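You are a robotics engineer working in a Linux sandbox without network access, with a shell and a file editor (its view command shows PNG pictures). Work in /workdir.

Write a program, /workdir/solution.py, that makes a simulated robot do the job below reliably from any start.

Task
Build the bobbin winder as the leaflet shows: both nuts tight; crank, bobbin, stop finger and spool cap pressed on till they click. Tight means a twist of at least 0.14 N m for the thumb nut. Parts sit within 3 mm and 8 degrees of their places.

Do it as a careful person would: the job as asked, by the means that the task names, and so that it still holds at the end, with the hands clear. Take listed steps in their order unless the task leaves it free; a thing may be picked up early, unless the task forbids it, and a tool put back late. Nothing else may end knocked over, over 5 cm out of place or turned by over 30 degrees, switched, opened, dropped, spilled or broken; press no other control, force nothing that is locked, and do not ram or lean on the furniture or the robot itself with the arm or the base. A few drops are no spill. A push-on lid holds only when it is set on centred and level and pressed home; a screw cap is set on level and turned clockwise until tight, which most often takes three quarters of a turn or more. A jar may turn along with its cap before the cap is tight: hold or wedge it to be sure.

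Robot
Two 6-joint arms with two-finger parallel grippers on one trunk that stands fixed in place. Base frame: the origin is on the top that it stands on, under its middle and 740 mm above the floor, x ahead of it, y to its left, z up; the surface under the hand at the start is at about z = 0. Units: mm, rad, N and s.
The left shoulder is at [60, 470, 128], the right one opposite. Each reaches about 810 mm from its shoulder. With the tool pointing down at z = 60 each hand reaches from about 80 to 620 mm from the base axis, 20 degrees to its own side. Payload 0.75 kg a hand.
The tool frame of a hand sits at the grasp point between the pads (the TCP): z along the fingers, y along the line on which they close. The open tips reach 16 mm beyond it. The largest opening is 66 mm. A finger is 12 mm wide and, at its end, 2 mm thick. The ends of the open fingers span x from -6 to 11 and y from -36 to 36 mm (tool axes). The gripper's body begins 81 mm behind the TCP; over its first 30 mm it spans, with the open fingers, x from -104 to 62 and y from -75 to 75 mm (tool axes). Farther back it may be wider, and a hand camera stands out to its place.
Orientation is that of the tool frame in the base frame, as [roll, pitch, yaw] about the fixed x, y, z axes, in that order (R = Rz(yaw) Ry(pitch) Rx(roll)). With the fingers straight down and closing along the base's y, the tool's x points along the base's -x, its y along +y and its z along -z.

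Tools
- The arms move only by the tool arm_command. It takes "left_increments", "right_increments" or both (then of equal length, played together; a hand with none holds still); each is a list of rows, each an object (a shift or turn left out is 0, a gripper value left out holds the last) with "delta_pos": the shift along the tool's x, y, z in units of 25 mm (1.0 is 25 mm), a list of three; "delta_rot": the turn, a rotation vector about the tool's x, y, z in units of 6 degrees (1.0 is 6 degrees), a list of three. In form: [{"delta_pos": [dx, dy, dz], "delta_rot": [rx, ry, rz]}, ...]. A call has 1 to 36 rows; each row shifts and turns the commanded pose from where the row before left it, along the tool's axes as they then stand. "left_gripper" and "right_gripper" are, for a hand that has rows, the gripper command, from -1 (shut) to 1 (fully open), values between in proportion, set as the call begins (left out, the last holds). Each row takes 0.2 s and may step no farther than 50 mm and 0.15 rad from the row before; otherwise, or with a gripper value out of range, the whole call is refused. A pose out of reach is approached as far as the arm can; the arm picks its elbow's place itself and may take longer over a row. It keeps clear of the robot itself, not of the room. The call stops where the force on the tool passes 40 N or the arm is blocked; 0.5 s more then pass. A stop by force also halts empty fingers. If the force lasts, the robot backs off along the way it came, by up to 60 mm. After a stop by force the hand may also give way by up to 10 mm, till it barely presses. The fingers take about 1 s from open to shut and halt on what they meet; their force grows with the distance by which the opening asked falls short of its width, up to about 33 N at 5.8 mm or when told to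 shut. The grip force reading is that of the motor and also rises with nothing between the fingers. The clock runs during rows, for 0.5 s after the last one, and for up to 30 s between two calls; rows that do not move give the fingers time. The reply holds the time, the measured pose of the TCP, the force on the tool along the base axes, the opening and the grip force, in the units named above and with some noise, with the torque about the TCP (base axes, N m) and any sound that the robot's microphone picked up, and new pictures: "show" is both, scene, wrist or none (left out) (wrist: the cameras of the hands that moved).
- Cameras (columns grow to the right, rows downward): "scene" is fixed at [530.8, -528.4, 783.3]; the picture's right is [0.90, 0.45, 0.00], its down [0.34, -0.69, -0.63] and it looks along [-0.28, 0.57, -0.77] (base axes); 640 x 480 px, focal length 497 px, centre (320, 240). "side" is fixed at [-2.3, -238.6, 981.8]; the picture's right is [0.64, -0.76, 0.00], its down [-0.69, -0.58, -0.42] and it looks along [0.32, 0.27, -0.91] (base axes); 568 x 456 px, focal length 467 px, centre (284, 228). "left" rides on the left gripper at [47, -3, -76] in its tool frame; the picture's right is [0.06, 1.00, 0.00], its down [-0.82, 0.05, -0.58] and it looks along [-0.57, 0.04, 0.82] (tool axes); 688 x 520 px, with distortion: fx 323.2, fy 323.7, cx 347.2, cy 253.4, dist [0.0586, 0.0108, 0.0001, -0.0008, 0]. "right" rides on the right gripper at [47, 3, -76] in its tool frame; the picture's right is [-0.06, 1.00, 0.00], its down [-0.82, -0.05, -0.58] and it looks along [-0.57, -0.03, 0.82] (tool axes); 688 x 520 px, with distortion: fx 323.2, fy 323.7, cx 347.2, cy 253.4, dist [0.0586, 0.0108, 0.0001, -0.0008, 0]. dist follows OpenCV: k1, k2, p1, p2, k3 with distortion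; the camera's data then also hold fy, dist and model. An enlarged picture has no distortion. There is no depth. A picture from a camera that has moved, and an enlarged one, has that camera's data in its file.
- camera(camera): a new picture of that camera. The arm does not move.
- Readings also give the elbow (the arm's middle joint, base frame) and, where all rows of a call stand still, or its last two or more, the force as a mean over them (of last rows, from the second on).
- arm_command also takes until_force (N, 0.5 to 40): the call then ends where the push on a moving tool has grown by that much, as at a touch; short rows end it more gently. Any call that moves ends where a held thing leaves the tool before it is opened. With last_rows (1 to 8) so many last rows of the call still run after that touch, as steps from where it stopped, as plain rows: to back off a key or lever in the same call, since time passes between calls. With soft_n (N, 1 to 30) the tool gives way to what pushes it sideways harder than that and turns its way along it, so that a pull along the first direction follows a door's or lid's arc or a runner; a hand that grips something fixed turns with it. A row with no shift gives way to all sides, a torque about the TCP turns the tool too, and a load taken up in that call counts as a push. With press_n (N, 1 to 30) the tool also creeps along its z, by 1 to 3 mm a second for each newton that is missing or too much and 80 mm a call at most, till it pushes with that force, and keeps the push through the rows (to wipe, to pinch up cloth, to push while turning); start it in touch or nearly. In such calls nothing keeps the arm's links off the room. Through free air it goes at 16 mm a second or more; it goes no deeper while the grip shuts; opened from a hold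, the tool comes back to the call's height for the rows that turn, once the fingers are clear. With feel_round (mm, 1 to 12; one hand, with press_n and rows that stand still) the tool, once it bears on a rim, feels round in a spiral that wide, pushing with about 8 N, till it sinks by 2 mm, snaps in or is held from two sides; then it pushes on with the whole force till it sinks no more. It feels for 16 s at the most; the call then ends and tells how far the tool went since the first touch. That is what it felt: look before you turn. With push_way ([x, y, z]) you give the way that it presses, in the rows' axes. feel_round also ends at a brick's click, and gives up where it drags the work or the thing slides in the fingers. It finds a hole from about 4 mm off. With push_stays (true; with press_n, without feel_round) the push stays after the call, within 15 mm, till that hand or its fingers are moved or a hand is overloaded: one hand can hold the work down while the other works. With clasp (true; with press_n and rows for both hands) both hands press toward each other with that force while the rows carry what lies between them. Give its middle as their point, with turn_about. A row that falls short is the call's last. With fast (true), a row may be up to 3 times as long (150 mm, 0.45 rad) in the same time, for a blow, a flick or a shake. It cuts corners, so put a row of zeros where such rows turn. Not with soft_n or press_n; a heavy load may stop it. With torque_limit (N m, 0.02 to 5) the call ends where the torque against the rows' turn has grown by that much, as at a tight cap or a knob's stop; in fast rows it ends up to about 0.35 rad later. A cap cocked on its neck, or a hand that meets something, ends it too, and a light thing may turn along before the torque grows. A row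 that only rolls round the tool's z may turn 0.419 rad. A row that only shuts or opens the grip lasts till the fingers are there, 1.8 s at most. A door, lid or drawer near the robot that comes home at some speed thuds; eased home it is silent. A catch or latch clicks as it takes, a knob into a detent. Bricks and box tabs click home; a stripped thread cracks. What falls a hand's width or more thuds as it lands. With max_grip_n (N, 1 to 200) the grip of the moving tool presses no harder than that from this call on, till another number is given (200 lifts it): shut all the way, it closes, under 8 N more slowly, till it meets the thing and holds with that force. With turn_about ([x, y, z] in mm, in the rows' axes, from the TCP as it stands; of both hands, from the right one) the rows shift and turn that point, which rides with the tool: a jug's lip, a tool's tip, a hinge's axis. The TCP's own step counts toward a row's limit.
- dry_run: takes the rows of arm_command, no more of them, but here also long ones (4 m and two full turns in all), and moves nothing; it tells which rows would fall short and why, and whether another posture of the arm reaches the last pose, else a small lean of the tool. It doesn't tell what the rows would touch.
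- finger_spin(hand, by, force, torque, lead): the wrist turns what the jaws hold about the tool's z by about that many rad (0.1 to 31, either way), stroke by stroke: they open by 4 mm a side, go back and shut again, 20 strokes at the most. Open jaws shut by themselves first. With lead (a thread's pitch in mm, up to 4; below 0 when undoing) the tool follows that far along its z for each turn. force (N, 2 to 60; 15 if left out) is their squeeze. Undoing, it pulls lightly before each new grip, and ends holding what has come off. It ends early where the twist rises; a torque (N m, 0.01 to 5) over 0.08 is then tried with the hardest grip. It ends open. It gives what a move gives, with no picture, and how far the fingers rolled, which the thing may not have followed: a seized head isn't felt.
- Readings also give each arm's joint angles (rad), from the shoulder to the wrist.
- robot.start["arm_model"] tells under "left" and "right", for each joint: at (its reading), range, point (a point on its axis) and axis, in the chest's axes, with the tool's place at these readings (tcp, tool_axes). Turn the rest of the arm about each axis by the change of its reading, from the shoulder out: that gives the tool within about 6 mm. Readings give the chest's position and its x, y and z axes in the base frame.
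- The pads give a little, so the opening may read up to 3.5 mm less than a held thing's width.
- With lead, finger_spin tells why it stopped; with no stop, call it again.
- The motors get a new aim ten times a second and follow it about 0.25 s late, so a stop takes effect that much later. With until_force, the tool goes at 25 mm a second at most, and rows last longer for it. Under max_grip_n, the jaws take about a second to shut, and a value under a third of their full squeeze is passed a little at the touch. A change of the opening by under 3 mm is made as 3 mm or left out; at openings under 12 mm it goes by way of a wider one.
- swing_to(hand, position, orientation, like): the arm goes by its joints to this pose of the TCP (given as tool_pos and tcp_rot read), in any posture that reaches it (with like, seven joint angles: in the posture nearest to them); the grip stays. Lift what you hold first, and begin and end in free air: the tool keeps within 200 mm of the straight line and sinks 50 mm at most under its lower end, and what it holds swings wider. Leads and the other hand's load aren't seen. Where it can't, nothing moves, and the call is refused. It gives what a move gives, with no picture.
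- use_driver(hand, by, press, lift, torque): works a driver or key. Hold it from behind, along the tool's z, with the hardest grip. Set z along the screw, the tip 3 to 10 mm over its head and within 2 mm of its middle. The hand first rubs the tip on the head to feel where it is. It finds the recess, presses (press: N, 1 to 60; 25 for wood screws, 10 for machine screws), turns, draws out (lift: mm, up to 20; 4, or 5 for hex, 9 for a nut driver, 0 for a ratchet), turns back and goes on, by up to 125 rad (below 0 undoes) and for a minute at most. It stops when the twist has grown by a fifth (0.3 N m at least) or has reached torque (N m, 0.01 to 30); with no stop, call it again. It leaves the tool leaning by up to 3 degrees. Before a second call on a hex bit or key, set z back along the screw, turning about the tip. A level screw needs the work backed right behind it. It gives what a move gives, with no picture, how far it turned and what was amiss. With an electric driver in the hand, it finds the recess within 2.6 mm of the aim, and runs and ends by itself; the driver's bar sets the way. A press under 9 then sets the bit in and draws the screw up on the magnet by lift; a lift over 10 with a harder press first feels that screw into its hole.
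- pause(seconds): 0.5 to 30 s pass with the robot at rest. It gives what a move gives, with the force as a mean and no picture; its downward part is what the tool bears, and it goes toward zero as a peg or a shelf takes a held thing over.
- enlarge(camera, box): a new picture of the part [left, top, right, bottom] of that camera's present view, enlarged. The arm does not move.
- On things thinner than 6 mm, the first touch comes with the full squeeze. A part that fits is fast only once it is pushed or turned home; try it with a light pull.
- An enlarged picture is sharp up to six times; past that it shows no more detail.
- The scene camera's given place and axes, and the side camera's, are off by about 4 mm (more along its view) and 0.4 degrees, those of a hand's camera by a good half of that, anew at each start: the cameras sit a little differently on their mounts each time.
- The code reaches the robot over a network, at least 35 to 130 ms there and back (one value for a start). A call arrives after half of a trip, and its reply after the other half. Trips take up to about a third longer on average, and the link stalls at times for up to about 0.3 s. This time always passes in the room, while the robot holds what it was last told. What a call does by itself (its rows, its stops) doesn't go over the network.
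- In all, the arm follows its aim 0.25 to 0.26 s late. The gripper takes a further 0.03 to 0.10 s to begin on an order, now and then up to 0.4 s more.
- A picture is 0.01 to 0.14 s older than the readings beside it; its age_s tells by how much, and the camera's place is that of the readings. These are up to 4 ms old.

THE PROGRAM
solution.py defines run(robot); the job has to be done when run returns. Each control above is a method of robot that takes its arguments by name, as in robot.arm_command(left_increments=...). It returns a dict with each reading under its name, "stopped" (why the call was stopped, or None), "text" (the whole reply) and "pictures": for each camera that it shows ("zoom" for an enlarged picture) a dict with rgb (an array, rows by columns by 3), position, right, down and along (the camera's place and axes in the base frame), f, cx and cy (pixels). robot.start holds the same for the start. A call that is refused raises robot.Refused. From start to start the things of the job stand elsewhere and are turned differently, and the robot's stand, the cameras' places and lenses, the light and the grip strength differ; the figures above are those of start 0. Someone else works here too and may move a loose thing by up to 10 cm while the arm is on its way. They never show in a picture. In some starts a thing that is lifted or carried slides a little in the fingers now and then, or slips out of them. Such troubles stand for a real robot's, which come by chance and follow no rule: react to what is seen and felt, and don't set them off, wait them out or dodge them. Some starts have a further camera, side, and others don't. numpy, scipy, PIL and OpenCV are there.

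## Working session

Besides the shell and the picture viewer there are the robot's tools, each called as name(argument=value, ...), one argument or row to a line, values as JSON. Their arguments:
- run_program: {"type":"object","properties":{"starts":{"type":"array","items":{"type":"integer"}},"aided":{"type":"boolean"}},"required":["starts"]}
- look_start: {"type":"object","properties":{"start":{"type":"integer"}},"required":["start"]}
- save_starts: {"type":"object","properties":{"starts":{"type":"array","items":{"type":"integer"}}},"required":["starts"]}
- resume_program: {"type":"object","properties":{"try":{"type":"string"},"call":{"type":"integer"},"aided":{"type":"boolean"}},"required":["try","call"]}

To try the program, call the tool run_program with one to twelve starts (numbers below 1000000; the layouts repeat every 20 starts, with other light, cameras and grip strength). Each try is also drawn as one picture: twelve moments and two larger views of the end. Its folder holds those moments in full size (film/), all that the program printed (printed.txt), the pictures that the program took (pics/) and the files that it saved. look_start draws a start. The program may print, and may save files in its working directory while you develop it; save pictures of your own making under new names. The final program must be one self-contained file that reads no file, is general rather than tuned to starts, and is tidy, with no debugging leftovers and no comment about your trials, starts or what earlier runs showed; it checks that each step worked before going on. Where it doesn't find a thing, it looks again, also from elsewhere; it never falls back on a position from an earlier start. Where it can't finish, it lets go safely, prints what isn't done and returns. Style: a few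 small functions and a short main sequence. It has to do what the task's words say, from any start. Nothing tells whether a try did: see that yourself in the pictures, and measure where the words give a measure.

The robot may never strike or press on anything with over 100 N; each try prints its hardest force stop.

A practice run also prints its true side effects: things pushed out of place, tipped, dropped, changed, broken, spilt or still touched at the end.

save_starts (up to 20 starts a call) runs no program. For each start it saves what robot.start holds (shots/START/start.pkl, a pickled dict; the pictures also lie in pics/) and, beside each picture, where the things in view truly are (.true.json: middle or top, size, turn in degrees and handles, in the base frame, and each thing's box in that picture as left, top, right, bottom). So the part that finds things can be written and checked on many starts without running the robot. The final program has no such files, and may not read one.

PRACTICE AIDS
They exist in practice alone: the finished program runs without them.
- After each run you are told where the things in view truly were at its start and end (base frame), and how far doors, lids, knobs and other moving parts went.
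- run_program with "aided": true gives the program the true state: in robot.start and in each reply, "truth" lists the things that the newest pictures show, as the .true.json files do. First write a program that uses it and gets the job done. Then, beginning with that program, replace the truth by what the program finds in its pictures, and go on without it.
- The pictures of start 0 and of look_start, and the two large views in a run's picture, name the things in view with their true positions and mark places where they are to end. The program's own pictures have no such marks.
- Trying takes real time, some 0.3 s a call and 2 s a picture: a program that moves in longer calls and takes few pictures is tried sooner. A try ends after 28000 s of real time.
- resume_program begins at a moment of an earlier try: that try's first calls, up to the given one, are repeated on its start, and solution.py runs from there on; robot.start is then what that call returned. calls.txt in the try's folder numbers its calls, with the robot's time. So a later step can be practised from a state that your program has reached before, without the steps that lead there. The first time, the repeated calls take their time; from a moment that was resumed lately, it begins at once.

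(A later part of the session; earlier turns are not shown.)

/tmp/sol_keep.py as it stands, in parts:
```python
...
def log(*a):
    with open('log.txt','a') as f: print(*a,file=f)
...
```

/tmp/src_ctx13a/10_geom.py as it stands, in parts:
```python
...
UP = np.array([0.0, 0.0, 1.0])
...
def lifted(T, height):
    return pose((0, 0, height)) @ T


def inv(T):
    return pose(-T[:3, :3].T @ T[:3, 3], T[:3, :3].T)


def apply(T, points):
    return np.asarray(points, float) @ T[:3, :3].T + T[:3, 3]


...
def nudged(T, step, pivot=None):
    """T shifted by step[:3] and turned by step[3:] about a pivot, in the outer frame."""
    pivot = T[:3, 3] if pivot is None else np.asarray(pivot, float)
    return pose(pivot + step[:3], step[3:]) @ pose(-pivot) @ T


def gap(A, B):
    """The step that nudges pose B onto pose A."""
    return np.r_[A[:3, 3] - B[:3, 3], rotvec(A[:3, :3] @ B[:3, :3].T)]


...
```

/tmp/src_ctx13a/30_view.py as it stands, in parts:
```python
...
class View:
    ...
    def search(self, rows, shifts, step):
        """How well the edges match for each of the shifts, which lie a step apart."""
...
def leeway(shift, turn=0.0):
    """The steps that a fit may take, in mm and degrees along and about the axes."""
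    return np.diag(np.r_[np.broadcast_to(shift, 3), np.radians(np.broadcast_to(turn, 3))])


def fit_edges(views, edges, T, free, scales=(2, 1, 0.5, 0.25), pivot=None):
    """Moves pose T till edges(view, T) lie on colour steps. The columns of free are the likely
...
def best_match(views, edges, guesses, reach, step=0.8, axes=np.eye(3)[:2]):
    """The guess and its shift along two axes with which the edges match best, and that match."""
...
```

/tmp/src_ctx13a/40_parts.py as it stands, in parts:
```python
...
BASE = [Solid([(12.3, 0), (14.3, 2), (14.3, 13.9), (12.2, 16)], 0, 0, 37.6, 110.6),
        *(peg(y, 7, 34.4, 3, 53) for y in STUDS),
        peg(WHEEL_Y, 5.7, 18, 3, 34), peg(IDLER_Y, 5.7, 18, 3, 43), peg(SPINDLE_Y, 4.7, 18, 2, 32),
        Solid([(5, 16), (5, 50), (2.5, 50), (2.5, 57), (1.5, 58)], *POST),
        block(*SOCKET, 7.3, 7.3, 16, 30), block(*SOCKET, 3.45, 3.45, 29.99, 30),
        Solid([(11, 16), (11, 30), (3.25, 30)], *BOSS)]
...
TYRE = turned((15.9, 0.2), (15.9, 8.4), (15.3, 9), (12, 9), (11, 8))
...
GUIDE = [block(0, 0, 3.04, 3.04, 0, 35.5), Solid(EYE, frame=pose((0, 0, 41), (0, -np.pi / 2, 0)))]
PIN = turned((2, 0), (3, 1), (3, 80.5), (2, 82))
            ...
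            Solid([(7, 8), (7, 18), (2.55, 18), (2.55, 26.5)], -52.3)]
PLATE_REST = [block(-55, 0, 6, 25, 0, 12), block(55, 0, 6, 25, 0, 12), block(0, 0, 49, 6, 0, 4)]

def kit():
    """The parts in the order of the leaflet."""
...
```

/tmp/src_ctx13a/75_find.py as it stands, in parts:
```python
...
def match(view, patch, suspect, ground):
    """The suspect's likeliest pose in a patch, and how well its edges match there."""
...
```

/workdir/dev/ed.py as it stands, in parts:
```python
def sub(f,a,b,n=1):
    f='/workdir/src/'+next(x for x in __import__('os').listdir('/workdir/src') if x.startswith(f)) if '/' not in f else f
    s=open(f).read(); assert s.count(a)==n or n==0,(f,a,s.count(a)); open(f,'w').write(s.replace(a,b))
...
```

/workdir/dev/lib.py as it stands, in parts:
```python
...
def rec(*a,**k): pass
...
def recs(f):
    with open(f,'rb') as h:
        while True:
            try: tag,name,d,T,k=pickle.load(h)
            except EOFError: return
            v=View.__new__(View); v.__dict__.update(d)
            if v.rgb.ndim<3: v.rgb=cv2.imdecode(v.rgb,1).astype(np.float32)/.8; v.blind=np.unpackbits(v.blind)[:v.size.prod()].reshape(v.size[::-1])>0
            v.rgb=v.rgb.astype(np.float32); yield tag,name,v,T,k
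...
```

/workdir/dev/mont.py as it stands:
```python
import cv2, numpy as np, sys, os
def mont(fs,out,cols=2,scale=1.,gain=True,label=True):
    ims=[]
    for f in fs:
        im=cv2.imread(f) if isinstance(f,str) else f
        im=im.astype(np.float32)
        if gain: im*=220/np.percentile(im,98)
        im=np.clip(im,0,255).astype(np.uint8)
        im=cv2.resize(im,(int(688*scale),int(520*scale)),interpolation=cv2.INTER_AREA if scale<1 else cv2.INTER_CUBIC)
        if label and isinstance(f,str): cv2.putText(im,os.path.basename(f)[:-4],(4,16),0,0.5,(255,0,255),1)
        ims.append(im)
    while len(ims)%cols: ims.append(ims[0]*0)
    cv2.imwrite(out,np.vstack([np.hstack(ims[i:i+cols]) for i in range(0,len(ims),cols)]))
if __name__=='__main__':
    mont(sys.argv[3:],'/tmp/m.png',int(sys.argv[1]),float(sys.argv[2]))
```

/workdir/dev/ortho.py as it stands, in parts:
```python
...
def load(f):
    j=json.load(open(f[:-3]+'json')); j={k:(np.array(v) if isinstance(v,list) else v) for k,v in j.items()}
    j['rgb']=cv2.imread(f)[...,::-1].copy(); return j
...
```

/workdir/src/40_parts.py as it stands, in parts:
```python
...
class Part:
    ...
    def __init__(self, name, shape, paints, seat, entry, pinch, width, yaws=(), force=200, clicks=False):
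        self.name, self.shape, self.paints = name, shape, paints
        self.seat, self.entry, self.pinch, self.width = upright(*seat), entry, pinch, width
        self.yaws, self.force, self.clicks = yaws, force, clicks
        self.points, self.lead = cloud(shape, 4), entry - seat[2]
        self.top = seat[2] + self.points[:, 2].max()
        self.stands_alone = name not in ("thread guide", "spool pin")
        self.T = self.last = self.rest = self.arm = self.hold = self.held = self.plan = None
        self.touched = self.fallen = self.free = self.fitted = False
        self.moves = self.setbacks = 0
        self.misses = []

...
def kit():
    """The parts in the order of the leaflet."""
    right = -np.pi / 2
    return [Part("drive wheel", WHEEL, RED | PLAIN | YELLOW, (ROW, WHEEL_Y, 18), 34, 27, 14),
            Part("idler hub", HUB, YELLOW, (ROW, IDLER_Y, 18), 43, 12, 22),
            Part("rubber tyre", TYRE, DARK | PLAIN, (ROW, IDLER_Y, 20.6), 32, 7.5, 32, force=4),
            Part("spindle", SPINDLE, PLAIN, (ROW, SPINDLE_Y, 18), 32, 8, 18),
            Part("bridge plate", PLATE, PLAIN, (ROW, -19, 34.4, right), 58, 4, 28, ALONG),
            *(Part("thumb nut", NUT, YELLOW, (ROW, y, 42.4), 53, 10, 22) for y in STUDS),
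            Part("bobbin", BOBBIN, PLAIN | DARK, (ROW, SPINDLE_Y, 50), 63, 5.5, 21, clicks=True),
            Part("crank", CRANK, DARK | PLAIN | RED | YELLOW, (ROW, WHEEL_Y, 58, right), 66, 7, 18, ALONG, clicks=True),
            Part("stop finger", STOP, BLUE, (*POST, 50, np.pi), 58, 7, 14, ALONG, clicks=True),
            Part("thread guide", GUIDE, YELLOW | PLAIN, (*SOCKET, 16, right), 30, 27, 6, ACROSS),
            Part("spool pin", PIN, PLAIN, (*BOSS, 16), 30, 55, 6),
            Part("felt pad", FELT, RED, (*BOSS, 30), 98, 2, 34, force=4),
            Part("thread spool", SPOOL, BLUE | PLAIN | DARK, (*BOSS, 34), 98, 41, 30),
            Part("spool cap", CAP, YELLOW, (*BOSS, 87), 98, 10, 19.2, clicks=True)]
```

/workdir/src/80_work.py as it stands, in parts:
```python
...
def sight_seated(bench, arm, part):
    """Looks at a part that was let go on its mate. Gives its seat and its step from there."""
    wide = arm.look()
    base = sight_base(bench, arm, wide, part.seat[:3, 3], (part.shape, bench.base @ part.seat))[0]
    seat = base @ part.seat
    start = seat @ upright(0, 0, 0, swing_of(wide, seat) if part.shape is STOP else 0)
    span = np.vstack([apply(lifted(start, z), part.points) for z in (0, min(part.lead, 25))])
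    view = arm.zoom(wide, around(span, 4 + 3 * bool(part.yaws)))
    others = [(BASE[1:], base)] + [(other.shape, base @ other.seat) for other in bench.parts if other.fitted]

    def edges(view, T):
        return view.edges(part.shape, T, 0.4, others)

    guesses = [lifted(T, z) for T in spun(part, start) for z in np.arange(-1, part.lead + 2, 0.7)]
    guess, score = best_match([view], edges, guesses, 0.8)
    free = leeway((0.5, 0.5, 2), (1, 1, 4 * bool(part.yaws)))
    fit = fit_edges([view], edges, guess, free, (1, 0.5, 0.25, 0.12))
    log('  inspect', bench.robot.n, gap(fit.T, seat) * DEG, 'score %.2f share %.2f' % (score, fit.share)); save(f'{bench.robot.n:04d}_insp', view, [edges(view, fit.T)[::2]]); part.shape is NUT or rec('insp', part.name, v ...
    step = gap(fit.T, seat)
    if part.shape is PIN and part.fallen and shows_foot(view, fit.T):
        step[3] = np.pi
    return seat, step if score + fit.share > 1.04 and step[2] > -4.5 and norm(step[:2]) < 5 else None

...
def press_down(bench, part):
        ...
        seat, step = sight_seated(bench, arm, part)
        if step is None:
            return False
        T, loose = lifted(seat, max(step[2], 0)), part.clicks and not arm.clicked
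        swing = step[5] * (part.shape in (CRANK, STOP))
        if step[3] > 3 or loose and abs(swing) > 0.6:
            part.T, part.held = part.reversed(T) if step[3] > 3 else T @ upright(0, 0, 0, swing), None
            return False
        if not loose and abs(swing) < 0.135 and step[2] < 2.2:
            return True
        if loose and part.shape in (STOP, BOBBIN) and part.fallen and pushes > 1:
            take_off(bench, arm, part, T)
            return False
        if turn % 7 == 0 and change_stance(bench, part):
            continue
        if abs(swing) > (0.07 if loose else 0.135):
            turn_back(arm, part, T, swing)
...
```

View /tmp/m.png

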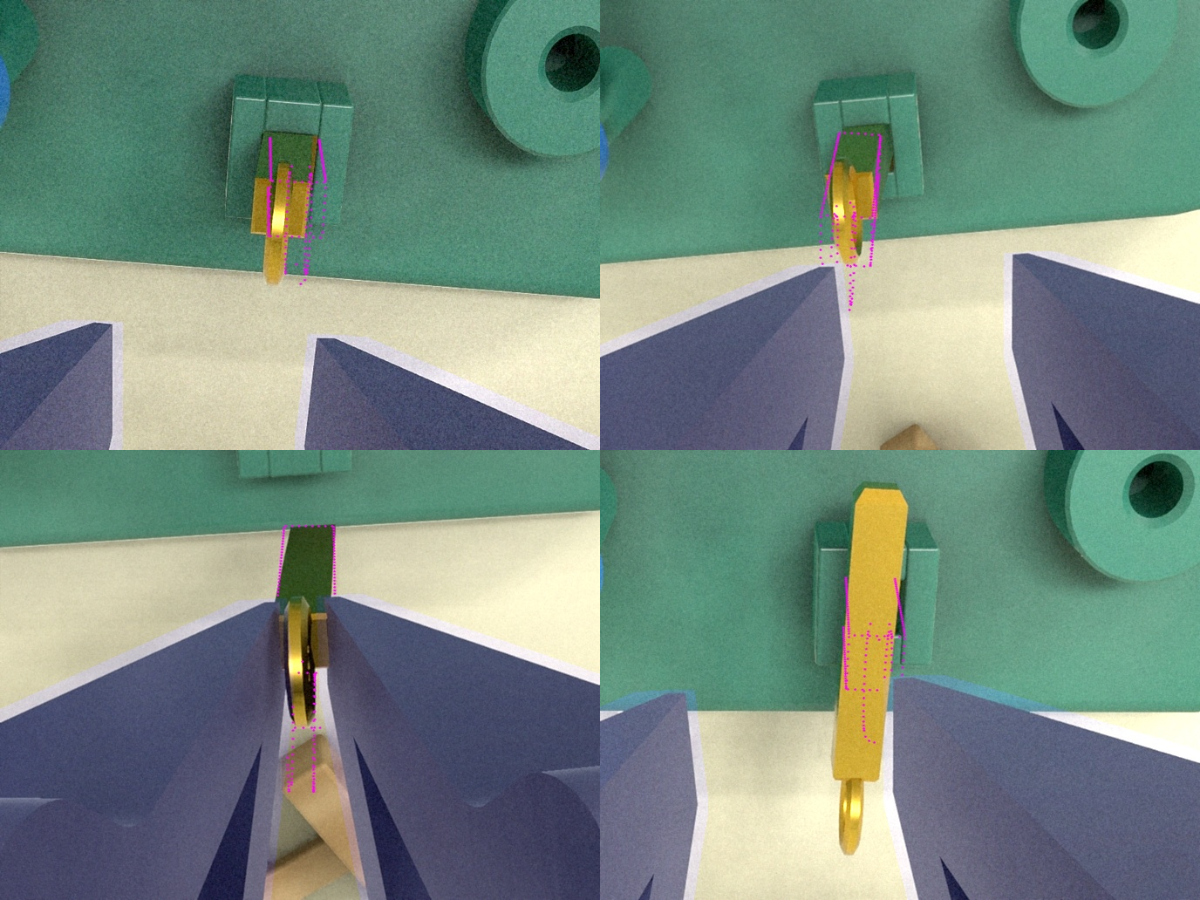

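```bash
cd /workdir && export OMP_NUM_THREADS=1 && python3 dev/mont.py 3 0.55 runs/061_start152/0210_insp.jpg runs/051_start103/0200_insp.jpg runs/058_start123/0228_insp.jpg runs/047_start97/0911_insp.jpg runs/047_start89/0863_insp.jpg runs/058_start122/0975_insp.jpg; grep -h "inspect 210" runs/061_start152/log.txt; grep -h "inspect 200" runs/051_start103/log.txt; grep -h "inspect 228" runs/058_start123/log.txt;  grep -h "inspect 911" runs/047_start97/log.txt; cat dev/hooks.py | sed -n 1,80p; cat dev/t_held.py | head -30
```

```text
  inspect 210 [-1.09 -0.74  6.37 -0.1  -0.76 -0.  ] score 0.66 share 0.41
  inspect 200 [ 0.02 -0.16  5.77  0.69 -0.51 -0.  ] score 0.62 share 0.47
  inspect 228 [-0.37 -1.1   7.85  0.9  -0.41  0.  ] score 0.61 share 0.56
  inspect 911 [ -0.07  -0.33   2.7    1.05  -0.08 -32.97] score 0.59 share 0.55
# dev only: call counting, tracing, checkpoints
import pickle, time, os, sys
np.set_printoptions(precision=2, suppress=True, linewidth=220)
DEG=np.array([1,1,1,57.3,57.3,57.3])
class Counted:
    def __init__(s,robot,n=0): s.__dict__.update(r=robot,n=n,start=robot.start,Refused=robot.Refused,truth={},clock=0); s.keep(robot.start)
    def keep(s,out):
        for t in out.get('truth',[]): s.truth[t['name']]=t
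        s.clock=out.get('clock',s.clock)
    def __getattr__(s,k):
        f=getattr(s.r,k)
        def g(**kw):
            s.n+=1; out=f(**kw); s.keep(out)
            if k=='dry_run': log('   dry',s.n,out['text'][:90]); return out
            with open('trace.txt','a') as tf: print(s.n,k,{a:(len(b) if a.endswith('ments') else b) for a,b in kw.items() if a not in('position','orientation','like','box')},*[x for h in('left','right') if h+'_increments' in kw or kw.get('hand')==h for x in(out[h+'_tool_pos'],out[h+'_joint angles'],out[h+'_ft_force'],out[h+'_ft_torque'],out[h+'_width'])],file=tf)
            if out.get('stopped') or k in('finger_spin',) or 'hear' in out.get('text','') or 'sound' in out.get('text',''): log('   call',s.n,k,'|',' / '.join(l for l in out['text'].split('\n') if not l.startswith(('left_','right_','chest'))))
            return out
        return g
def log(*a):
    with open('log.txt','a') as f: print(*a,file=f)
def overlay(view,rowsets,scale=1,box=None,gamma=.8):
    im=(255*np.clip(view.rgb/190,0,1)**gamma).astype(np.uint8)[...,::-1].copy()
    im[view.blind,0]=np.minimum(im[view.blind,0].astype(int)+40,255)
    for rows,col in zip(rowsets,[(255,0,255),(0,255,255),(255,255,0),(0,0,255)]*9):
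        for p in view.pixels(rows[:,:3]): cv2.circle(im,tuple((p*16).astype(int)),11,col,-1,cv2.LINE_AA,4)
    return im
def checkpoint(b,tag,**extra):
    b.extra=extra
    import types; m=sys.modules['devmod']=types.ModuleType('devmod')
    for k,v in list(globals().items()):
        if isinstance(v,type) and v.__module__ in(__name__,'devmod'): v.__module__='devmod'; setattr(m,k,v)
    r=b.robot
    for o in(b,*b.arms): o.robot=None
    for a in b.arms: a.reply={k:v for k,v in a.reply.items() if k!='pictures'}
    pickle.dump((b,r.n),open(f'cp_{tag}.pkl','wb')); log('CHECKPOINT',tag,r.n,'clock',r.clock,time.strftime('%X'),'cpu %.0f'%time.process_time())
    for o in(b,*b.arms): o.robot=r
def restore(robot,path):
    class U(pickle.Unpickler):
        def find_class(s,m,n): return globals()[n] if m=='devmod' else super().find_class(m,n)
    b,n=U(open(path,'rb')).load(); r=robot; r.n=n
    for o in(b,*b.arms): o.robot=r
    for p,new in zip(b.parts,kit()): p.__dict__.update({k:v for k,v in new.__dict__.items() if k not in('T','fitted','moves','rest','last','arm','held','free','hold','setbacks','plan','touched','floor','misses') or not hasattr(p,k)})
    for x,sh in zip(b.rests,(PLATE_REST,PIN_REST)): x.shape=sh
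    for a in b.arms: a.spin=np.sign(a.axes[5]@a.tool[:3,2]); a.adrift=False
    return b
def save(name,view,rowsets): cv2.imwrite(f'{name}.jpg',overlay(view,rowsets))
def rec(tag,name,view,T,**k):
    d=dict(view.__dict__); d['rgb']=cv2.imencode('.png',np.clip(d['rgb']*.8,0,255).astype(np.uint8))[1]; d['blind']=np.packbits(d['blind']); d['grains']={}
    pickle.dump((tag,name,d,T,k),open('rec.pkl','ab'))
def truth_pose(t):
    c=np.array(t['centre']); T=upright(c[0],c[1],t['foot_top_z'][0],np.radians(t['yaw']))
    if t['name']=='stop finger': T=T@upright(0,8.5,0,-np.pi/2)
    if t['name']=='crank': T=upright(*c[:2],0,np.radians(t['yaw']))@(pose((-15.5,14.5,9),(np.pi/2,0,0)) if t['tilt']>45 else pose((-15.5,0,0)))
    return T
JL=[]; SIGHTS=[]
VERBOSE=0
def resumed(robot):
    log('START',time.strftime('%X'))
    path=open('/workdir/dev/resume.txt').read().strip()
    return restore(robot,path) if path and robot.start['clock']>0 else None
exec(open('dev/lib.py').read())
P={p.name:p for p in kit()}
files=sorted(_g.glob('runs/0[3-5]*/rec.pkl'))[int(sys.argv[1])::2]
out=[]
for f in files:
    for i,(tag,name,view,old,k) in enumerate(recs(f)):
        if tag!='held' or 'guess' not in k: continue
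        part=P[name]; hand=k['hand']; T=k['guess']; axes=hand[:3,:3]; pinch=apply(hand,TIP-(0,0,5))
        edges=lambda view,T:view.edges(part.shape,T,0.4)
        free=np.kron(np.eye(2),axes)@leeway((1,0.5,0.7),1.5 if part.yaws else (0.5,1.5,0))
        swings=[nudged(T,np.r_[y*axes[:,1],turn*axes[:,1]],pinch) for y in (0,) for turn in np.linspace(-0.64,0.64,17)]
        kept,slid=(fit_edges([view],edges,g,free,(1,0.5,0.25,0.12),pinch) for g in (T,best_match([view],edges,swings,7,0.6,axes.T[::2])[0]))
        H=inv(hand)
        out.append((f,i,name,H@old,H@T,H@kept.T,H@slid.T,kept.share,kept.count,slid.share,slid.count))
pickle.dump(out,open(f'/tmp/held{sys.argv[1]}.pkl','wb'))
```

View /tmp/m.png

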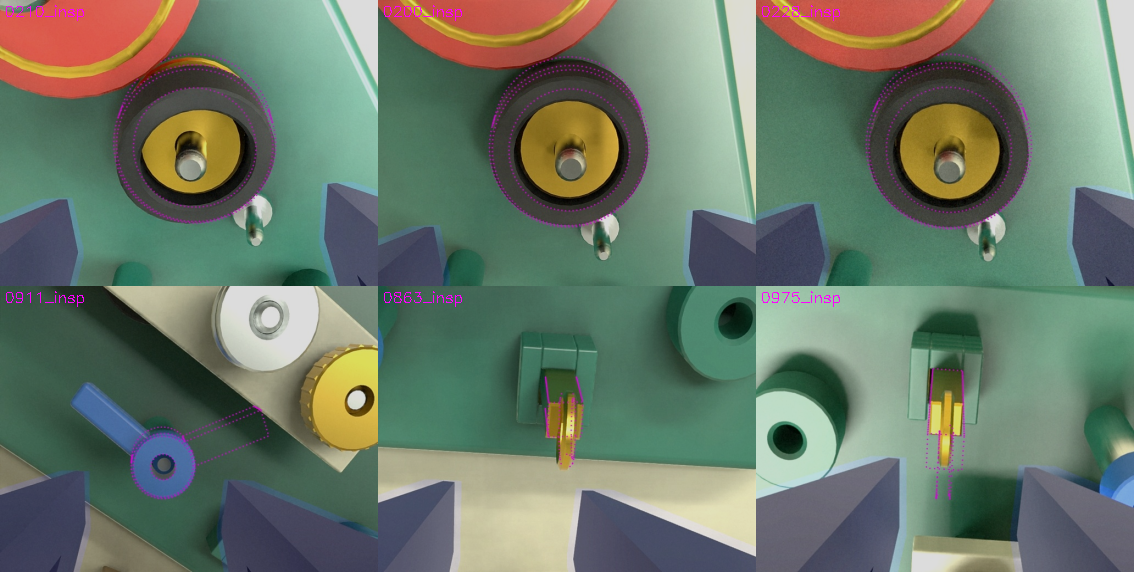

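```bash
cd /workdir && export OMP_NUM_THREADS=1 && cat dev/lib.py | head -30; cat > dev/t_insp.py <<'E'
exec(open('dev/lib.py').read())
K=kit(); P={p.name:p for p in K}
files=sorted(f for f in _g.glob('runs/0[3-9]*/rec.pkl') if int(f[5:8])>=38)[int(sys.argv[1])::2]
PLAY={'thread guide':(0.06,7),'spool pin':(0.036,7),'rubber tyre':(0.24,4.5)}
out=[]
for f in files:
    for i,(tag,name,view,old,k) in enumerate(recs(f)):
        if tag!='insp' or name not in PLAY: continue
        part=P[name]; seat=k['seat']; base=seat@inv(part.seat)
        others=[(BASE[1:],base)]+[(o.shape,base@o.seat) for o in K[:K.index(part)]]
        edges=lambda view,T:view.edges(part.shape,T,0.4,others)
        free=leeway((0.5,0.5,2),(1,1,4*bool(part.yaws)))
        t0=time.time()
        guesses=[lifted(seat,z) for z in np.arange(-1,part.lead+2,0.7)]
        g0,s0=best_match([view],edges,guesses,0.8)
        f0=fit_edges([view],edges,g0,free,(1,0.5,0.25,0.12))
        t1=time.time()
        most,z=PLAY[name]
        leans=lambda T:[nudged(T,np.r_[0,0,0,x,y,0],apply(T,(0,0,z))) for x,y in product(np.linspace(-most,most,7),repeat=2)]
        g1,s1=best_match([view],edges,leans(g0)+leans(seat),0.8,0.4)
        f1=fit_edges([view],edges,g1,free,(1,0.5,0.25,0.12))
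        f2=fit_edges([view],edges,g1,free,(0.5,0.25,0.12))
        fin=lambda fit:best_match([view],edges,[fit.T],0,0.3)[1]
        out.append((f,i,name,[(gap(ft.T,seat),s,ft.share,fin(ft)) for ft,s in((f0,s0),(f1,s1),(f2,s1))],time.time()-t1))
pickle.dump(out,open(f'/tmp/insp{sys.argv[1]}.pkl','wb'))
E
(timeout 560 python3 -W ignore dev/t_insp.py 0 & timeout 560 python3 -W ignore dev/t_insp.py 1; wait); ls -la /tmp/insp?.pkl
```

```text
import glob as _g, sys, pickle, os, time
for _f in sorted(_g.glob('/workdir/src/*.py')): exec(compile(open(_f).read(),_f,'exec'))
np.set_printoptions(precision=2, suppress=True, linewidth=200)
DEG=np.array([1,1,1,57.3,57.3,57.3])
def overlay(view,rowsets,scale=1,box=None,gamma=.8):
    im=(255*np.clip(view.rgb/190,0,1)**gamma).astype(np.uint8)[...,::-1].copy()
    im[view.blind,0]=np.minimum(im[view.blind,0].astype(int)+50,255)
    o=np.zeros(2)
    if box is not None: im=im[max(box[1],0):box[3],max(box[0],0):box[2]]; o=np.maximum(box[:2],0)
    im=cv2.resize(im,None,fx=scale,fy=scale,interpolation=cv2.INTER_CUBIC)
    for rows,col in zip(rowsets,[(255,0,255),(0,255,255),(255,255,0),(0,0,255)]*9):
        for p in view.pixels(rows[:,:3]): cv2.circle(im,tuple((((p-o+.5)*scale-.5)*16).astype(int)),11,col,-1,cv2.LINE_AA,4)
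    return im

def log(*a): print(*a)
def rec(*a,**k): pass
def save(*a,**k): pass
JL=[]; SIGHTS=[]
def recs(f):
    with open(f,'rb') as h:
        while True:
            try: tag,name,d,T,k=pickle.load(h)
            except EOFError: return
            v=View.__new__(View); v.__dict__.update(d)
            if v.rgb.ndim<3: v.rgb=cv2.imdecode(v.rgb,1).astype(np.float32)/.8; v.blind=np.unpackbits(v.blind)[:v.size.prod()].reshape(v.size[::-1])>0
            v.rgb=v.rgb.astype(np.float32); yield tag,name,v,T,k
TRUTH=pickle.load(open('/workdir/dev/truth20.pkl','rb'))
def load_cp(path):
    class U(pickle.Unpickler):
        def find_class(s,m,n): return globals()[n] if m=='devmod' else super().find_class(m,n)
-rw-r--r-- 1 agent agent 89416 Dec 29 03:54 /tmp/insp0.pkl
-rw-r--r-- 1 agent agent 70677 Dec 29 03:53 /tmp/insp1.pkl
```

```bash
cd /workdir && python3 -W ignore - <<'E'
import pickle,numpy as np
np.set_printoptions(precision=1,suppress=True,linewidth=220)
D=np.array([1,1,1,57.3,57.3,57.3])
L=pickle.load(open('/tmp/insp0.pkl','rb'))+pickle.load(open('/tmp/insp1.pkl','rb'))
for name in('thread guide','spool pin','rubber tyre'):
    R=[x for x in L if x[2]==name]
    print(name,len(R),'time %.2f'%np.mean([x[4] for x in R]))
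    for j in range(3): print('  ',j,np.percentile([x[3][j][1]+x[3][j][2] for x in R],[5,10,25,50,90])*100,'z',np.percentile([x[3][j][0][2] for x in R],[5,25,50,75,90,95]))
    R.sort(key=lambda x:x[3][2][1]+x[3][2][2])
    for x in R[:{'thread guide':12,'spool pin':20,'rubber tyre':6}[name]]: print('   ',x[0][5:-8],x[1],*['| %s %.2f %.2f %.2f'%((g*D)[2:],s,sh,fi) for g,s,sh,fi in (x[3][0],x[3][2])])
    if name=='thread guide':
        for x in R:
            if max(abs(x[3][j][0][2]) for j in (0,2))>2 and x[3][2][1]+x[3][2][2]>1.1: print('  z',x[0][5:-8],x[1],*['| %s %.2f %.2f %.2f'%((g*D)[2:],s,sh,fi) for g,s,sh,fi in (x[3][0],x[3][2])])
E
```

```text
thread guide 94 time 1.09
   0 [ 94.9 122.7 128.1 131.8 137.7] z [-1.5 -0.3  0.3  0.8  1.5  1.7]
   1 [114.9 129.  140.5 144.1 149.8] z [-1.2  0.   0.6  1.2  1.6  1.8]
   2 [115.  129.9 140.5 144.1 149.9] z [-1.  -0.   0.6  1.2  1.6  1.9]
    039_start82 88 | [-2.3 -2.3  1.   0.7] 0.10 0.50 0.25 | [ 0.2 -3.5  0.4  2. ] 0.21 0.52 0.29
    039_start80 251 | [ 6.9 -1.3  1.3 -0.5] 0.02 0.45 0.01 | [-0.2 -5.8  0.3  0.6] 0.16 0.60 0.23
    041_start86 99 | [-1.8  0.8  0.7  0.4] 0.18 0.57 0.30 | [-2.8  0.6 -2.   0.2] 0.32 0.56 0.29
    039_start83 191 | [3.9 1.  1.4 1.2] 0.18 0.61 0.17 | [-0.9  1.4 -2.9  0.8] 0.35 0.65 0.30
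    041_start83 157 | [ 0.7 -0.4  0.7  0.3] 0.24 0.69 0.30 | [-1.7 -0.9 -0.   0.2] 0.34 0.72 0.31
    061_start149 124 | [ 1.1  2.5  0.6 -0.8] 0.43 0.53 0.46 | [ 3.5  4.7  0.1 -2.5] 0.51 0.69 0.51
    047_start89 70 | [-3.3  0.2 -0.3  4.4] 0.51 0.68 0.56 | [-2.3  0.8 -2.3  4.3] 0.53 0.70 0.58
    040_start64 85 | [-1.5  0.4  0.3  3.9] 0.54 0.71 0.58 | [-1.6  0.8 -1.3  4.2] 0.52 0.72 0.59
    039_start82 94 | [-0.1  1.1  0.5  5.3] 0.50 0.76 0.63 | [-0.6  0.9  0.2  5.3] 0.50 0.76 0.63
    058_start123 78 | [-0.7  0.2  0.2  2.7] 0.51 0.72 0.50 | [-0.2 -0.   0.1  2. ] 0.56 0.73 0.51
    058_start130 68 | [-0.1 -0.2  0.1  0.6] 0.50 0.76 0.53 | [-0.2  1.  -1.8  3.6] 0.57 0.76 0.53
    038_start68 77 | [-1.5  0.4 -0.3  3.1] 0.50 0.74 0.56 | [-1.1  1.  -2.5  3.6] 0.58 0.76 0.59
  z 061_start149 124 | [ 1.1  2.5  0.6 -0.8] 0.43 0.53 0.46 | [ 3.5  4.7  0.1 -2.5] 0.51 0.69 0.51
  z 047_start89 70 | [-3.3  0.2 -0.3  4.4] 0.51 0.68 0.56 | [-2.3  0.8 -2.3  4.3] 0.53 0.70 0.58
  z 047_start79 65 | [ 1.5  0.  -0.6 -0.3] 0.49 0.76 0.59 | [ 2.  -0.1 -1.3 -0.4] 0.63 0.76 0.61
  z 058_start125 72 | [ 1.3 -0.2 -0.5  0.6] 0.52 0.79 0.64 | [ 2.   0.  -2.4  0.6] 0.65 0.79 0.64
  z 041_start85 172 | [ 1.7  0.5 -0.7  2.8] 0.53 0.80 0.61 | [ 2.2  0.6 -1.4  3. ] 0.66 0.81 0.62
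  z 058_start122 78 | [14.  -0.1 -2.   0.9] 0.56 0.65 0.58 | [-0.2  0.   0.7  0.4] 0.73 0.83 0.77
spool pin 120 time 0.92
   0 [ 52.7 145.8 156.2 160.  163.8] z [-0.   0.7  1.5  2.3  3.2  6.2]
   1 [ 80.1 158.7 162.8 165.5 169. ] z [-0.2  0.7  1.2  1.9  2.7  3.1]
   2 [ 78.9 158.9 162.8 165.5 169. ] z [-0.1  0.7  1.2  1.9  2.6  3. ]
    041_start87 163 | [14.8 -0.1 -0.5 -0. ] 0.09 0.25 0.10 | [13.2 -1.2 -1.7 -0. ] 0.19 0.29 0.18
    041_start86 119 | [-1.4  0.2  0.4  0. ] 0.00 0.30 0.00 | [-0.9 -1.6 -2.1 -0. ] 0.14 0.40 0.13
    041_start81 349 | [13.   0.4 -0.6  0. ] 0.12 0.34 0.17 | [-0.5 -2.1 -2.2 -0. ] 0.26 0.42 0.25
    041_start85 174 | [15.1  0.3 -0.3  0. ] 0.09 0.44 0.10 | [13.4 -2.6 -1.8  0. ] 0.18 0.50 0.19
    039_start84 312 | [ 6.1  0.5  1.1 -0. ] 0.11 0.41 0.14 | [ 7.4 -2.   0.5 -0. ] 0.23 0.46 0.20
    041_start84 927 | [ 3.3  1.2 -0.5  0. ] 0.11 0.41 0.10 | [ 1.7 -2.  -1.3 -0. ] 0.26 0.51 0.20
    041_start80 81 | [13.4  0.4  0.2 -0. ] 0.12 0.51 0.15 | [ 0.1 -2.  -1.4  0. ] 0.24 0.55 0.19
    051_start106 77 | [14.7  0.9 -0.9  0. ] 0.11 0.39 0.10 | [-0.1 -2.8 -1.9  0. ] 0.26 0.53 0.30
    039_start80 255 | [-1.4  0.1 -0.9 -0. ] 0.00 0.53 0.00 | [-0.4 -2.1 -2.4 -0. ] 0.23 0.58 0.21
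    057_start117 83 | [ 2.7  0.1 -0.2  0. ] 0.77 0.80 0.77 | [ 1.9  0.2 -0.2  0. ] 0.79 0.79 0.77
    061_start146 77 | [ 2.   0.2 -0.3  0. ] 0.76 0.80 0.70 | [ 1.9  0.7 -0.2  0. ] 0.78 0.80 0.70
    061_start146 76 | [ 2.5  0.2 -0.1 -0. ] 0.75 0.81 0.72 | [ 1.7  0.5  0.  -0. ] 0.78 0.81 0.72
    051_start102 81 | [ 1.6  0.4 -0.1  0. ] 0.72 0.83 0.75 | [ 1.9 -0.2 -0.4 -0. ] 0.75 0.84 0.77
    061_start146 74 | [ 2.9  0.2 -0.1 -0. ] 0.74 0.84 0.72 | [ 2.9  0.2 -0.1  0. ] 0.76 0.84 0.72
    051_start108 80 | [ 1.2  0.3 -0.2 -0. ] 0.70 0.84 0.73 | [ 0.5  0.6 -0.   0. ] 0.75 0.84 0.74
    061_start146 73 | [ 2.5  0.3 -0.   0. ] 0.75 0.84 0.74 | [ 2.5  0.3 -0.   0. ] 0.75 0.84 0.74
    058_start126 74 | [2.1 0.1 0.1 0. ] 0.72 0.84 0.73 | [0.9 1.  0.5 0. ] 0.76 0.84 0.72
    038_start68 80 | [ 1.2 -0.1 -0.9 -0. ] 0.70 0.84 0.75 | [ 1.3 -0.1 -0.9  0. ] 0.76 0.84 0.75
    057_start117 82 | [ 2.3  0.  -0.2 -0. ] 0.77 0.80 0.76 | [ 1.9 -0.2 -0.4 -0. ] 0.79 0.81 0.77
    038_start71 74 | [ 1.4 -0.3  0.  -0. ] 0.73 0.81 0.75 | [ 1.4 -0.8 -0.3 -0. ] 0.78 0.82 0.76
rubber tyre 147 time 0.90
   0 [129.7 131.9 141.9 158.4 163.8] z [0.9 1.4 1.7 4.9 7.  7.2]
   1 [139.4 141.8 145.6 149.9 156.2] z [0.9 1.4 1.7 4.9 7.3 7.6]
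   2 [139.5 141.8 145.6 149.9 156.2] z [0.9 1.4 1.7 4.9 7.3 7.6]
    041_start81 45 | [-5.2  0.9  1.5  0. ] 0.36 0.35 0.25 | [ -0.5 -13.8 -10.1  -0.1] 0.40 0.43 0.30
    039_start83 59 | [-20.1   1.8  -0.8   0. ] 0.59 0.74 0.80 | [-9.5  2.2 -0.6 -0. ] 0.47 0.50 0.49
    061_start152 44 | [ 6.4 -0.1 -0.7 -0. ] 0.66 0.41 0.29 | [ 6.   9.2 -9.8  0. ] 0.55 0.49 0.39
    058_start122 46 | [ 2.8 -3.9  1.2  0. ] 0.68 0.77 0.61 | [ 3.  -4.5  1.1  0. ] 0.56 0.78 0.64
    058_start123 48 | [ 7.9  0.9 -0.4  0. ] 0.61 0.56 0.26 | [ 5.4 -8.1  2.7 -0.1] 0.60 0.75 0.55
    058_start125 40 | [ 5.5 -0.2 -0.  -0. ] 0.63 0.61 0.33 | [ 6.5 14.9 -4.2 -0.1] 0.61 0.74 0.55
```

```bash
cd /workdir && export OMP_NUM_THREADS=1 && python3 - <<'E'
s=open('dev/t_insp.py').read()
s=s.replace("""        g1,s1=best_match([view],edges,leans(g0)+leans(seat),0.8,0.4)
        f1=fit_edges([view],edges,g1,free,(1,0.5,0.25,0.12))
        f2=fit_edges([view],edges,g1,free,(0.5,0.25,0.12))
""","""        g1,s1=best_match([view],edges,leans(g0)+leans(seat),0.8+0.8*(name=='rubber tyre'))
        f1=fit_edges([view],edges,g1,free,(1,0.5,0.25,0.12))
        f2=fit_edges([view],edges,g1,leeway((0.5,0.5,2),(1+12*most,1+12*most,4*bool(part.yaws))),(1,0.5,0.25,0.12))
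""").replace("(0.24,4.5)","(0.27,4.5)")
open('dev/t_insp.py','w').write(s)
E
(timeout 560 python3 -W ignore dev/t_insp.py 0 & timeout 560 python3 -W ignore dev/t_insp.py 1; wait)
cat > dev/t_insp2.py <<'E'
import pickle,numpy as np
np.set_printoptions(precision=1,suppress=True,linewidth=220)
D=np.array([1,1,1,57.3,57.3,57.3])
L=pickle.load(open('/tmp/insp0.pkl','rb'))+pickle.load(open('/tmp/insp1.pkl','rb'))
for name in('thread guide','spool pin','rubber tyre'):
    R=[x for x in L if x[2]==name]
    print(name,len(R),'time %.2f'%np.mean([x[4] for x in R]))
    for j in range(3): print('  ',j,np.sort([round((x[3][j][1]+x[3][j][2])*100) for x in R])[:14],'z',np.percentile([x[3][j][0][2] for x in R],[5,25,50,75,90,95]))
    R.sort(key=lambda x:x[3][2][1]+x[3][2][2])
    for x in R[{'thread guide':slice(4,9),'spool pin':slice(0),'rubber tyre':slice(6)}[name]]: print('   ',x[0][5:-8],x[1],*['| %s %.2f %.2f'%((g*D)[2:],s,sh) for g,s,sh,fi in x[3]])
E
python3 -W ignore dev/t_insp2.py
python3 -W ignore - <<'E'
import re,glob,numpy as np,collections
np.set_printoptions(precision=1,suppress=True,linewidth=200)
S=collections.defaultdict(list)
for f in sorted(glob.glob('/workdir/runs/0[3-6]*_start*/log.txt')):
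    if int(f.split('/')[-2][:3])<38: continue
    name=None
    for l in open(f):
        w=l.split()
        if not w: continue
        if w[0]=='PLAN': name=re.match(r'PLAN (.*?) (left|right)',l)[1]
        if w[0]=='down' and name:
            m=re.search(r'\[([^\]]*)\]',l); v=np.array(m[1].split(),float)
            S[name].append(v[2]+float(w[2]))
for n,L in S.items(): print(n,len(L),np.percentile(L,[0,50,90]),np.sort(L)[-8:])
E
```

```text
thread guide 94 time 1.15
   0 [ 47  61  75  79  93  96 102 118 120 122 123 123 124 124] z [-1.5 -0.3  0.3  0.8  1.5  1.7]
   1 [ 65  66  80  90  93 120 127 127 128 128 129 129 130 130] z [-0.9  0.2  0.8  1.4  1.9  2.1]
   2 [ 67  68  80  89  93 121 127 127 128 128 129 129 130 130] z [-1.   0.2  0.8  1.4  1.9  2.1]
    041_start83 157 | [ 0.7 -0.4  0.7  0.3] 0.24 0.69 | [ 0.7 -0.4  0.7  0.3] 0.24 0.69 | [ 0.6 -0.2  2.3  1.8] 0.24 0.69
    047_start89 70 | [-3.3  0.2 -0.3  4.4] 0.51 0.68 | [-1.6  0.4 -1.   3.6] 0.53 0.67 | [-1.7  0.4 -0.9  3.7] 0.53 0.68
    041_start80 79 | [ 0.6  1.1 -0.3  1.8] 0.48 0.75 | [ 0.7  1.1 -2.2  1.6] 0.51 0.76 | [ 0.8  1.1 -2.3  1.5] 0.51 0.76
    038_start68 77 | [-1.5  0.4 -0.3  3.1] 0.50 0.74 | [-1.2  0.9 -2.3  3.6] 0.51 0.76 | [-1.1  0.9 -2.3  3.7] 0.51 0.76
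    040_start64 85 | [-1.5  0.4  0.3  3.9] 0.54 0.71 | [-1.1  0.8 -1.9  4.2] 0.56 0.72 | [-1.3  0.7 -1.5  4.1] 0.56 0.72
spool pin 120 time 0.99
   0 [ 30  33  46  50  52  52  53  53  63 119 129 130 148 149] z [-0.   0.7  1.5  2.3  3.2  6.2]
   1 [ 47  53  69  75  75  79  80  82  87 154 154 155 156 156] z [-0.2  0.8  1.5  2.1  2.8  3.3]
   2 [ 47  53  69  75  75  81  81  82  86 154 154 155 156 156] z [-0.2  0.8  1.4  2.1  2.8  3.5]
rubber tyre 147 time 0.97
   0 [ 71 107 108 117 123 123 126 130 130 130 130 131 131 131] z [0.9 1.4 1.7 4.9 7.  7.2]
   1 [ 96 129 133 138 145 145 147 147 150 151 152 153 153 154] z [0.9 1.4 1.7 5.1 7.3 7.6]
   2 [ 97 119 144 146 146 146 148 148 150 152 154 155 155 155] z [0.9 1.4 1.7 5.1 7.2 7.4]
    041_start81 45 | [-5.2  0.9  1.5  0. ] 0.36 0.35 | [ -1.7 -15.6  -6.7  -0.2] 0.55 0.40 | [ -1.7 -16.7  -9.7  -0.6] 0.55 0.41
    039_start83 59 | [-20.1   1.8  -0.8   0. ] 0.59 0.74 | [-20.1   1.8  -0.8   0. ] 0.59 0.74 | [-18.7   2.3  -3.6   0. ] 0.59 0.60
    058_start125 40 | [ 5.5 -0.2 -0.  -0. ] 0.63 0.61 | [  6.1  16.  -14.8  -0.2] 0.75 0.64 | [ 6.3 16.8 -8.8 -1.1] 0.75 0.69
    058_start123 48 | [ 7.9  0.9 -0.4  0. ] 0.61 0.56 | [ 5.4 -8.3  1.9  0.2] 0.71 0.74 | [ 5.3 -8.1  2.3  0.2] 0.71 0.75
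    058_start122 46 | [ 2.8 -3.9  1.2  0. ] 0.68 0.77 | [ 2.8 -6.1 -3.9  0.1] 0.69 0.60 | [ 3.  -4.5  1.2  0.3] 0.69 0.77
    051_start103 45 | [ 5.8  0.7 -0.5  0. ] 0.62 0.47 | [ 5.2 -7.7  2.1  0.2] 0.72 0.73 | [ 5.1 -7.3  2.5  0.2] 0.72 0.74
drive wheel 97 [0.2 0.7 0.9] [1.  1.  1.  1.  1.1 1.1 1.1 1.2]
idler hub 95 [-1.8 -0.7  0.4] [0.6 0.7 0.9 1.3 1.6 2.2 2.8 7.8]
rubber tyre 92 [-2.8  1.1  3. ] [ 3.2  3.2  3.4  3.4  3.4  3.9  4.1 10. ]
spindle 96 [-1.3 -0.3  0.8] [0.9 0.9 1.4 1.6 2.4 3.  6.5 8. ]
bridge plate 87 [-0.3  0.3  0.9] [ 1.3  1.4  1.5  1.8  2.1  4.   8.4 16.6]
bobbin 89 [-1.1  0.4  1. ] [1.2 1.4 1.8 1.8 2.5 3.7 8.9 9.6]
crank 91 [-0.6  1.1  1.9] [2.  2.  2.  2.1 2.1 2.2 2.3 2.4]
stop finger 93 [0.1 2.1 2.7] [2.8 2.8 2.8 2.9 3.4 3.5 3.8 4.7]
thread guide 88 [-1.5  0.3  5.1] [5.8 5.9 6.2 6.8 7.3 7.4 8.3 8.9]
spool pin 89 [-1.2  0.2  1.1] [1.2 1.2 1.2 1.2 1.3 1.3 1.6 2.1]
felt pad 80 [-3.8  0.   0.6] [0.6 0.7 0.7 1.  1.3 1.9 2.5 2.9]
thread spool 85 [-1.6 -0.2  0.6] [0.6 0.6 0.9 0.9 1.  1.1 1.7 3.6]
spool cap 86 [-0.9  1.3  2.1] [ 2.2  2.2  2.3  2.5  2.8  3.2  4.1 13.1]
```

```bash
cd /workdir && export OMP_NUM_THREADS=1 && python3 - <<'E'
exec(open('dev/ed.py').read())
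sub('80','''    guess, score = best_match([view], edges, guesses, 0.8)
    free = leeway((0.5, 0.5, 2)''','''    guess, score = best_match([view], edges, guesses, 0.8)
    for lean, shift in (play for shape, *play in PLAY if shape is part.shape):
        guesses = [nudged(T, np.r_[0, 0, 0, x, y, 0], apply(T, 6 * UP)) for T in (guess, seat)
                   for x, y in product(np.linspace(-lean, lean, 7), repeat=2)]
        guess, score = best_match([view], edges, guesses, shift)
    free = leeway((0.5, 0.5, 2)''')
sub('80','score + fit.share > 1.04 and','score + fit.share > 1.08 and')
sub('80','abs(swing) < 0.135 and step[2] < 2.2:','abs(swing) < 0.135 and step[2] < 2.2 + 0.4 * min(pushes, 4):')
sub('40','''PLATE_REST = [''','''PLAY = [(GUIDE, 0.06, 0.8), (PIN, 0.036, 0.8), (TYRE, 0.27, 1.6)]  # their lean and shift on their mates
PLATE_REST = [''')
E
grep -n "PLAY\|PLATE_REST = \|PIN_REST = " src/40_parts.py; awk '/PLAN idler hub/{f=1} /PLAN rubber/{f=0} f' runs/061_start153/log.txt | cut -c1-160 | head -24; grep -B4 -A3 "did not get to the crank" runs/061_start147/log.txt | cut -c1-160; cat runs/0[4-6]*/printed.txt | grep -v "is built\|Not fitted" | sed 's/.*: //' | sort | uniq -c | sort -rn | head -24
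```

```text
134:PIN_REST = [block(0, 0, 75.3, 22, 0, 8), block(0, 0, 7.7, 7.7, 8, 22), Solid([(9, 8), (9, 22)], 52.3),
136:PLAY = [(GUIDE, 0.06, 0.8), (PIN, 0.036, 0.8), (TYRE, 0.27, 1.6)]  # their lean and shift on their mates
137:PLATE_REST = [block(-55, 0, 6, 25, 0, 12), block(55, 0, 6, 25, 0, 12), block(0, 0, 49, 6, 0, 4)]
PLAN idler hub right 127 seated yaw 165 270 lean -0
  seen 132 [-2.53  0.63 -0.87  0.41  1.47  0.  ] score 0.87 share 0.84
  grasp [-2.83 -1.23 -4.4  -0.66  0.37 -0.2 ] width 27.0
TROUBLE 141 the fingers missed the idler hub (array([438.88, -33.99,   1.73]), 27.0)
PLAN idler hub right 144 seated yaw 195 270 lean -0
  seen 149 [ 0.99 -3.19 -0.63 -0.78  0.59  0.  ] score 0.84 share 0.82
  grasp [-1.08  1.05 -4.05 -0.08 -0.07 -0.15] width 27.0
TROUBLE 157 the fingers missed the idler hub (array([441.81, -34.63,   2.53]), 27.0)
  found idler hub 0.53 [444.37 -34.95  -0.49] tilt 0
PLAN idler hub right 165 seated yaw 165 270 lean -0
  seen 170 [-2.28  2.17 -0.73  0.57  1.44  0.  ] score 0.87 share 0.85
  grasp [ 0.09  1.    0.12  0.13 -0.14 -0.19] width 20.3
  held 182 [ 0.52 -0.15 -0.06  0.3  -0.56  0.01] tilt 0.3 share 0.86 0.86 pinch [ 3.49 -0.11 11.25]
  base 183 [-1.63 -1.47 -0.4  -0.28  0.3  -0.04] share 0.79
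   engage True 187 [ 0.42 -0.98 -4.48 -0.36  0.18 -0.42] F [-3.3 -8.9 -0.2] w 20.3
   down lead 25.0 188 [  0.54  -0.44 -25.39  -0.24   0.21   0.17] F [ 1.1  1.3 10.2] w 20.3
  base 195 [ 0.02 -0.39 -0.03 -0.3   0.2   0.01] share 0.80
  inspect 196 [-0.21 -0.17 -0.23 -1.62  0.08 -0.  ] score 0.85 share 0.83
CHECKPOINT 1 196 clock 330.6 03:08:02 cpu 60
   dry 197 every row is in reach
  inspect 756 [-0.   -0.58 -0.99 -0.65 -0.54  0.  ] score 0.70 share 0.84
CHECKPOINT 7 756 clock 1192.3 03:25:49 cpu 150
PLAN crank right 756 [ 240.  -180.    -0.5] yaw 180 210 lean 43
  seen 763 [ 0.7  -0.18 -1.05 -0.8  -4.41 -1.12] score 0.72 share 0.66
TROUBLE 770 the fingers did not get to the crank (array([ 221.9 , -224.82,   10.34]), 25.7)
PLAN crank right 773 [ 240.   -180.     -0.23] yaw 0 60 lean 45
  seen 778 [ 1.07  2.05 -0.26  1.6   4.37  1.99] score 0.60 share 0.64
  grasp [-0.09  1.39  0.94  0.2  -0.11  0.19] width 13.2
     57 dropped
     29 out of reach
     21 the fingers missed the thread guide
     20 the fingers did not get to the spool pin
     12 the thread guide is not where it was
     10 the fingers missed the spool pin
      9 the held thing left the tool; the commanded pose is now the measured one
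      8 the fingers missed the idler hub
      6 the drive wheel is not where it was
      5 the thumb nut is not where it was
      5 the spool pin is not where it was
      5 the fingers did not get to the crank
      5 lost bridge plate the bridge plate is out of reach
      4 the thread guide is out of reach
      4 the force on the tool passed its limit at 40 N (the readings are from after the stop); the commanded pose is now the measured one
      4 the fingers did not get to the thread spool
      4 lost spool pin the spool pin is out of reach
      3 the thumb nut was not found
      3 the idler hub is not where it was
      3 the crank is not where it was
      2 there is no place to put the bridge plate down
      2 the stop finger is not where it was
      2 the stop finger did not go home
      2 the spool pin could not be fitted
```

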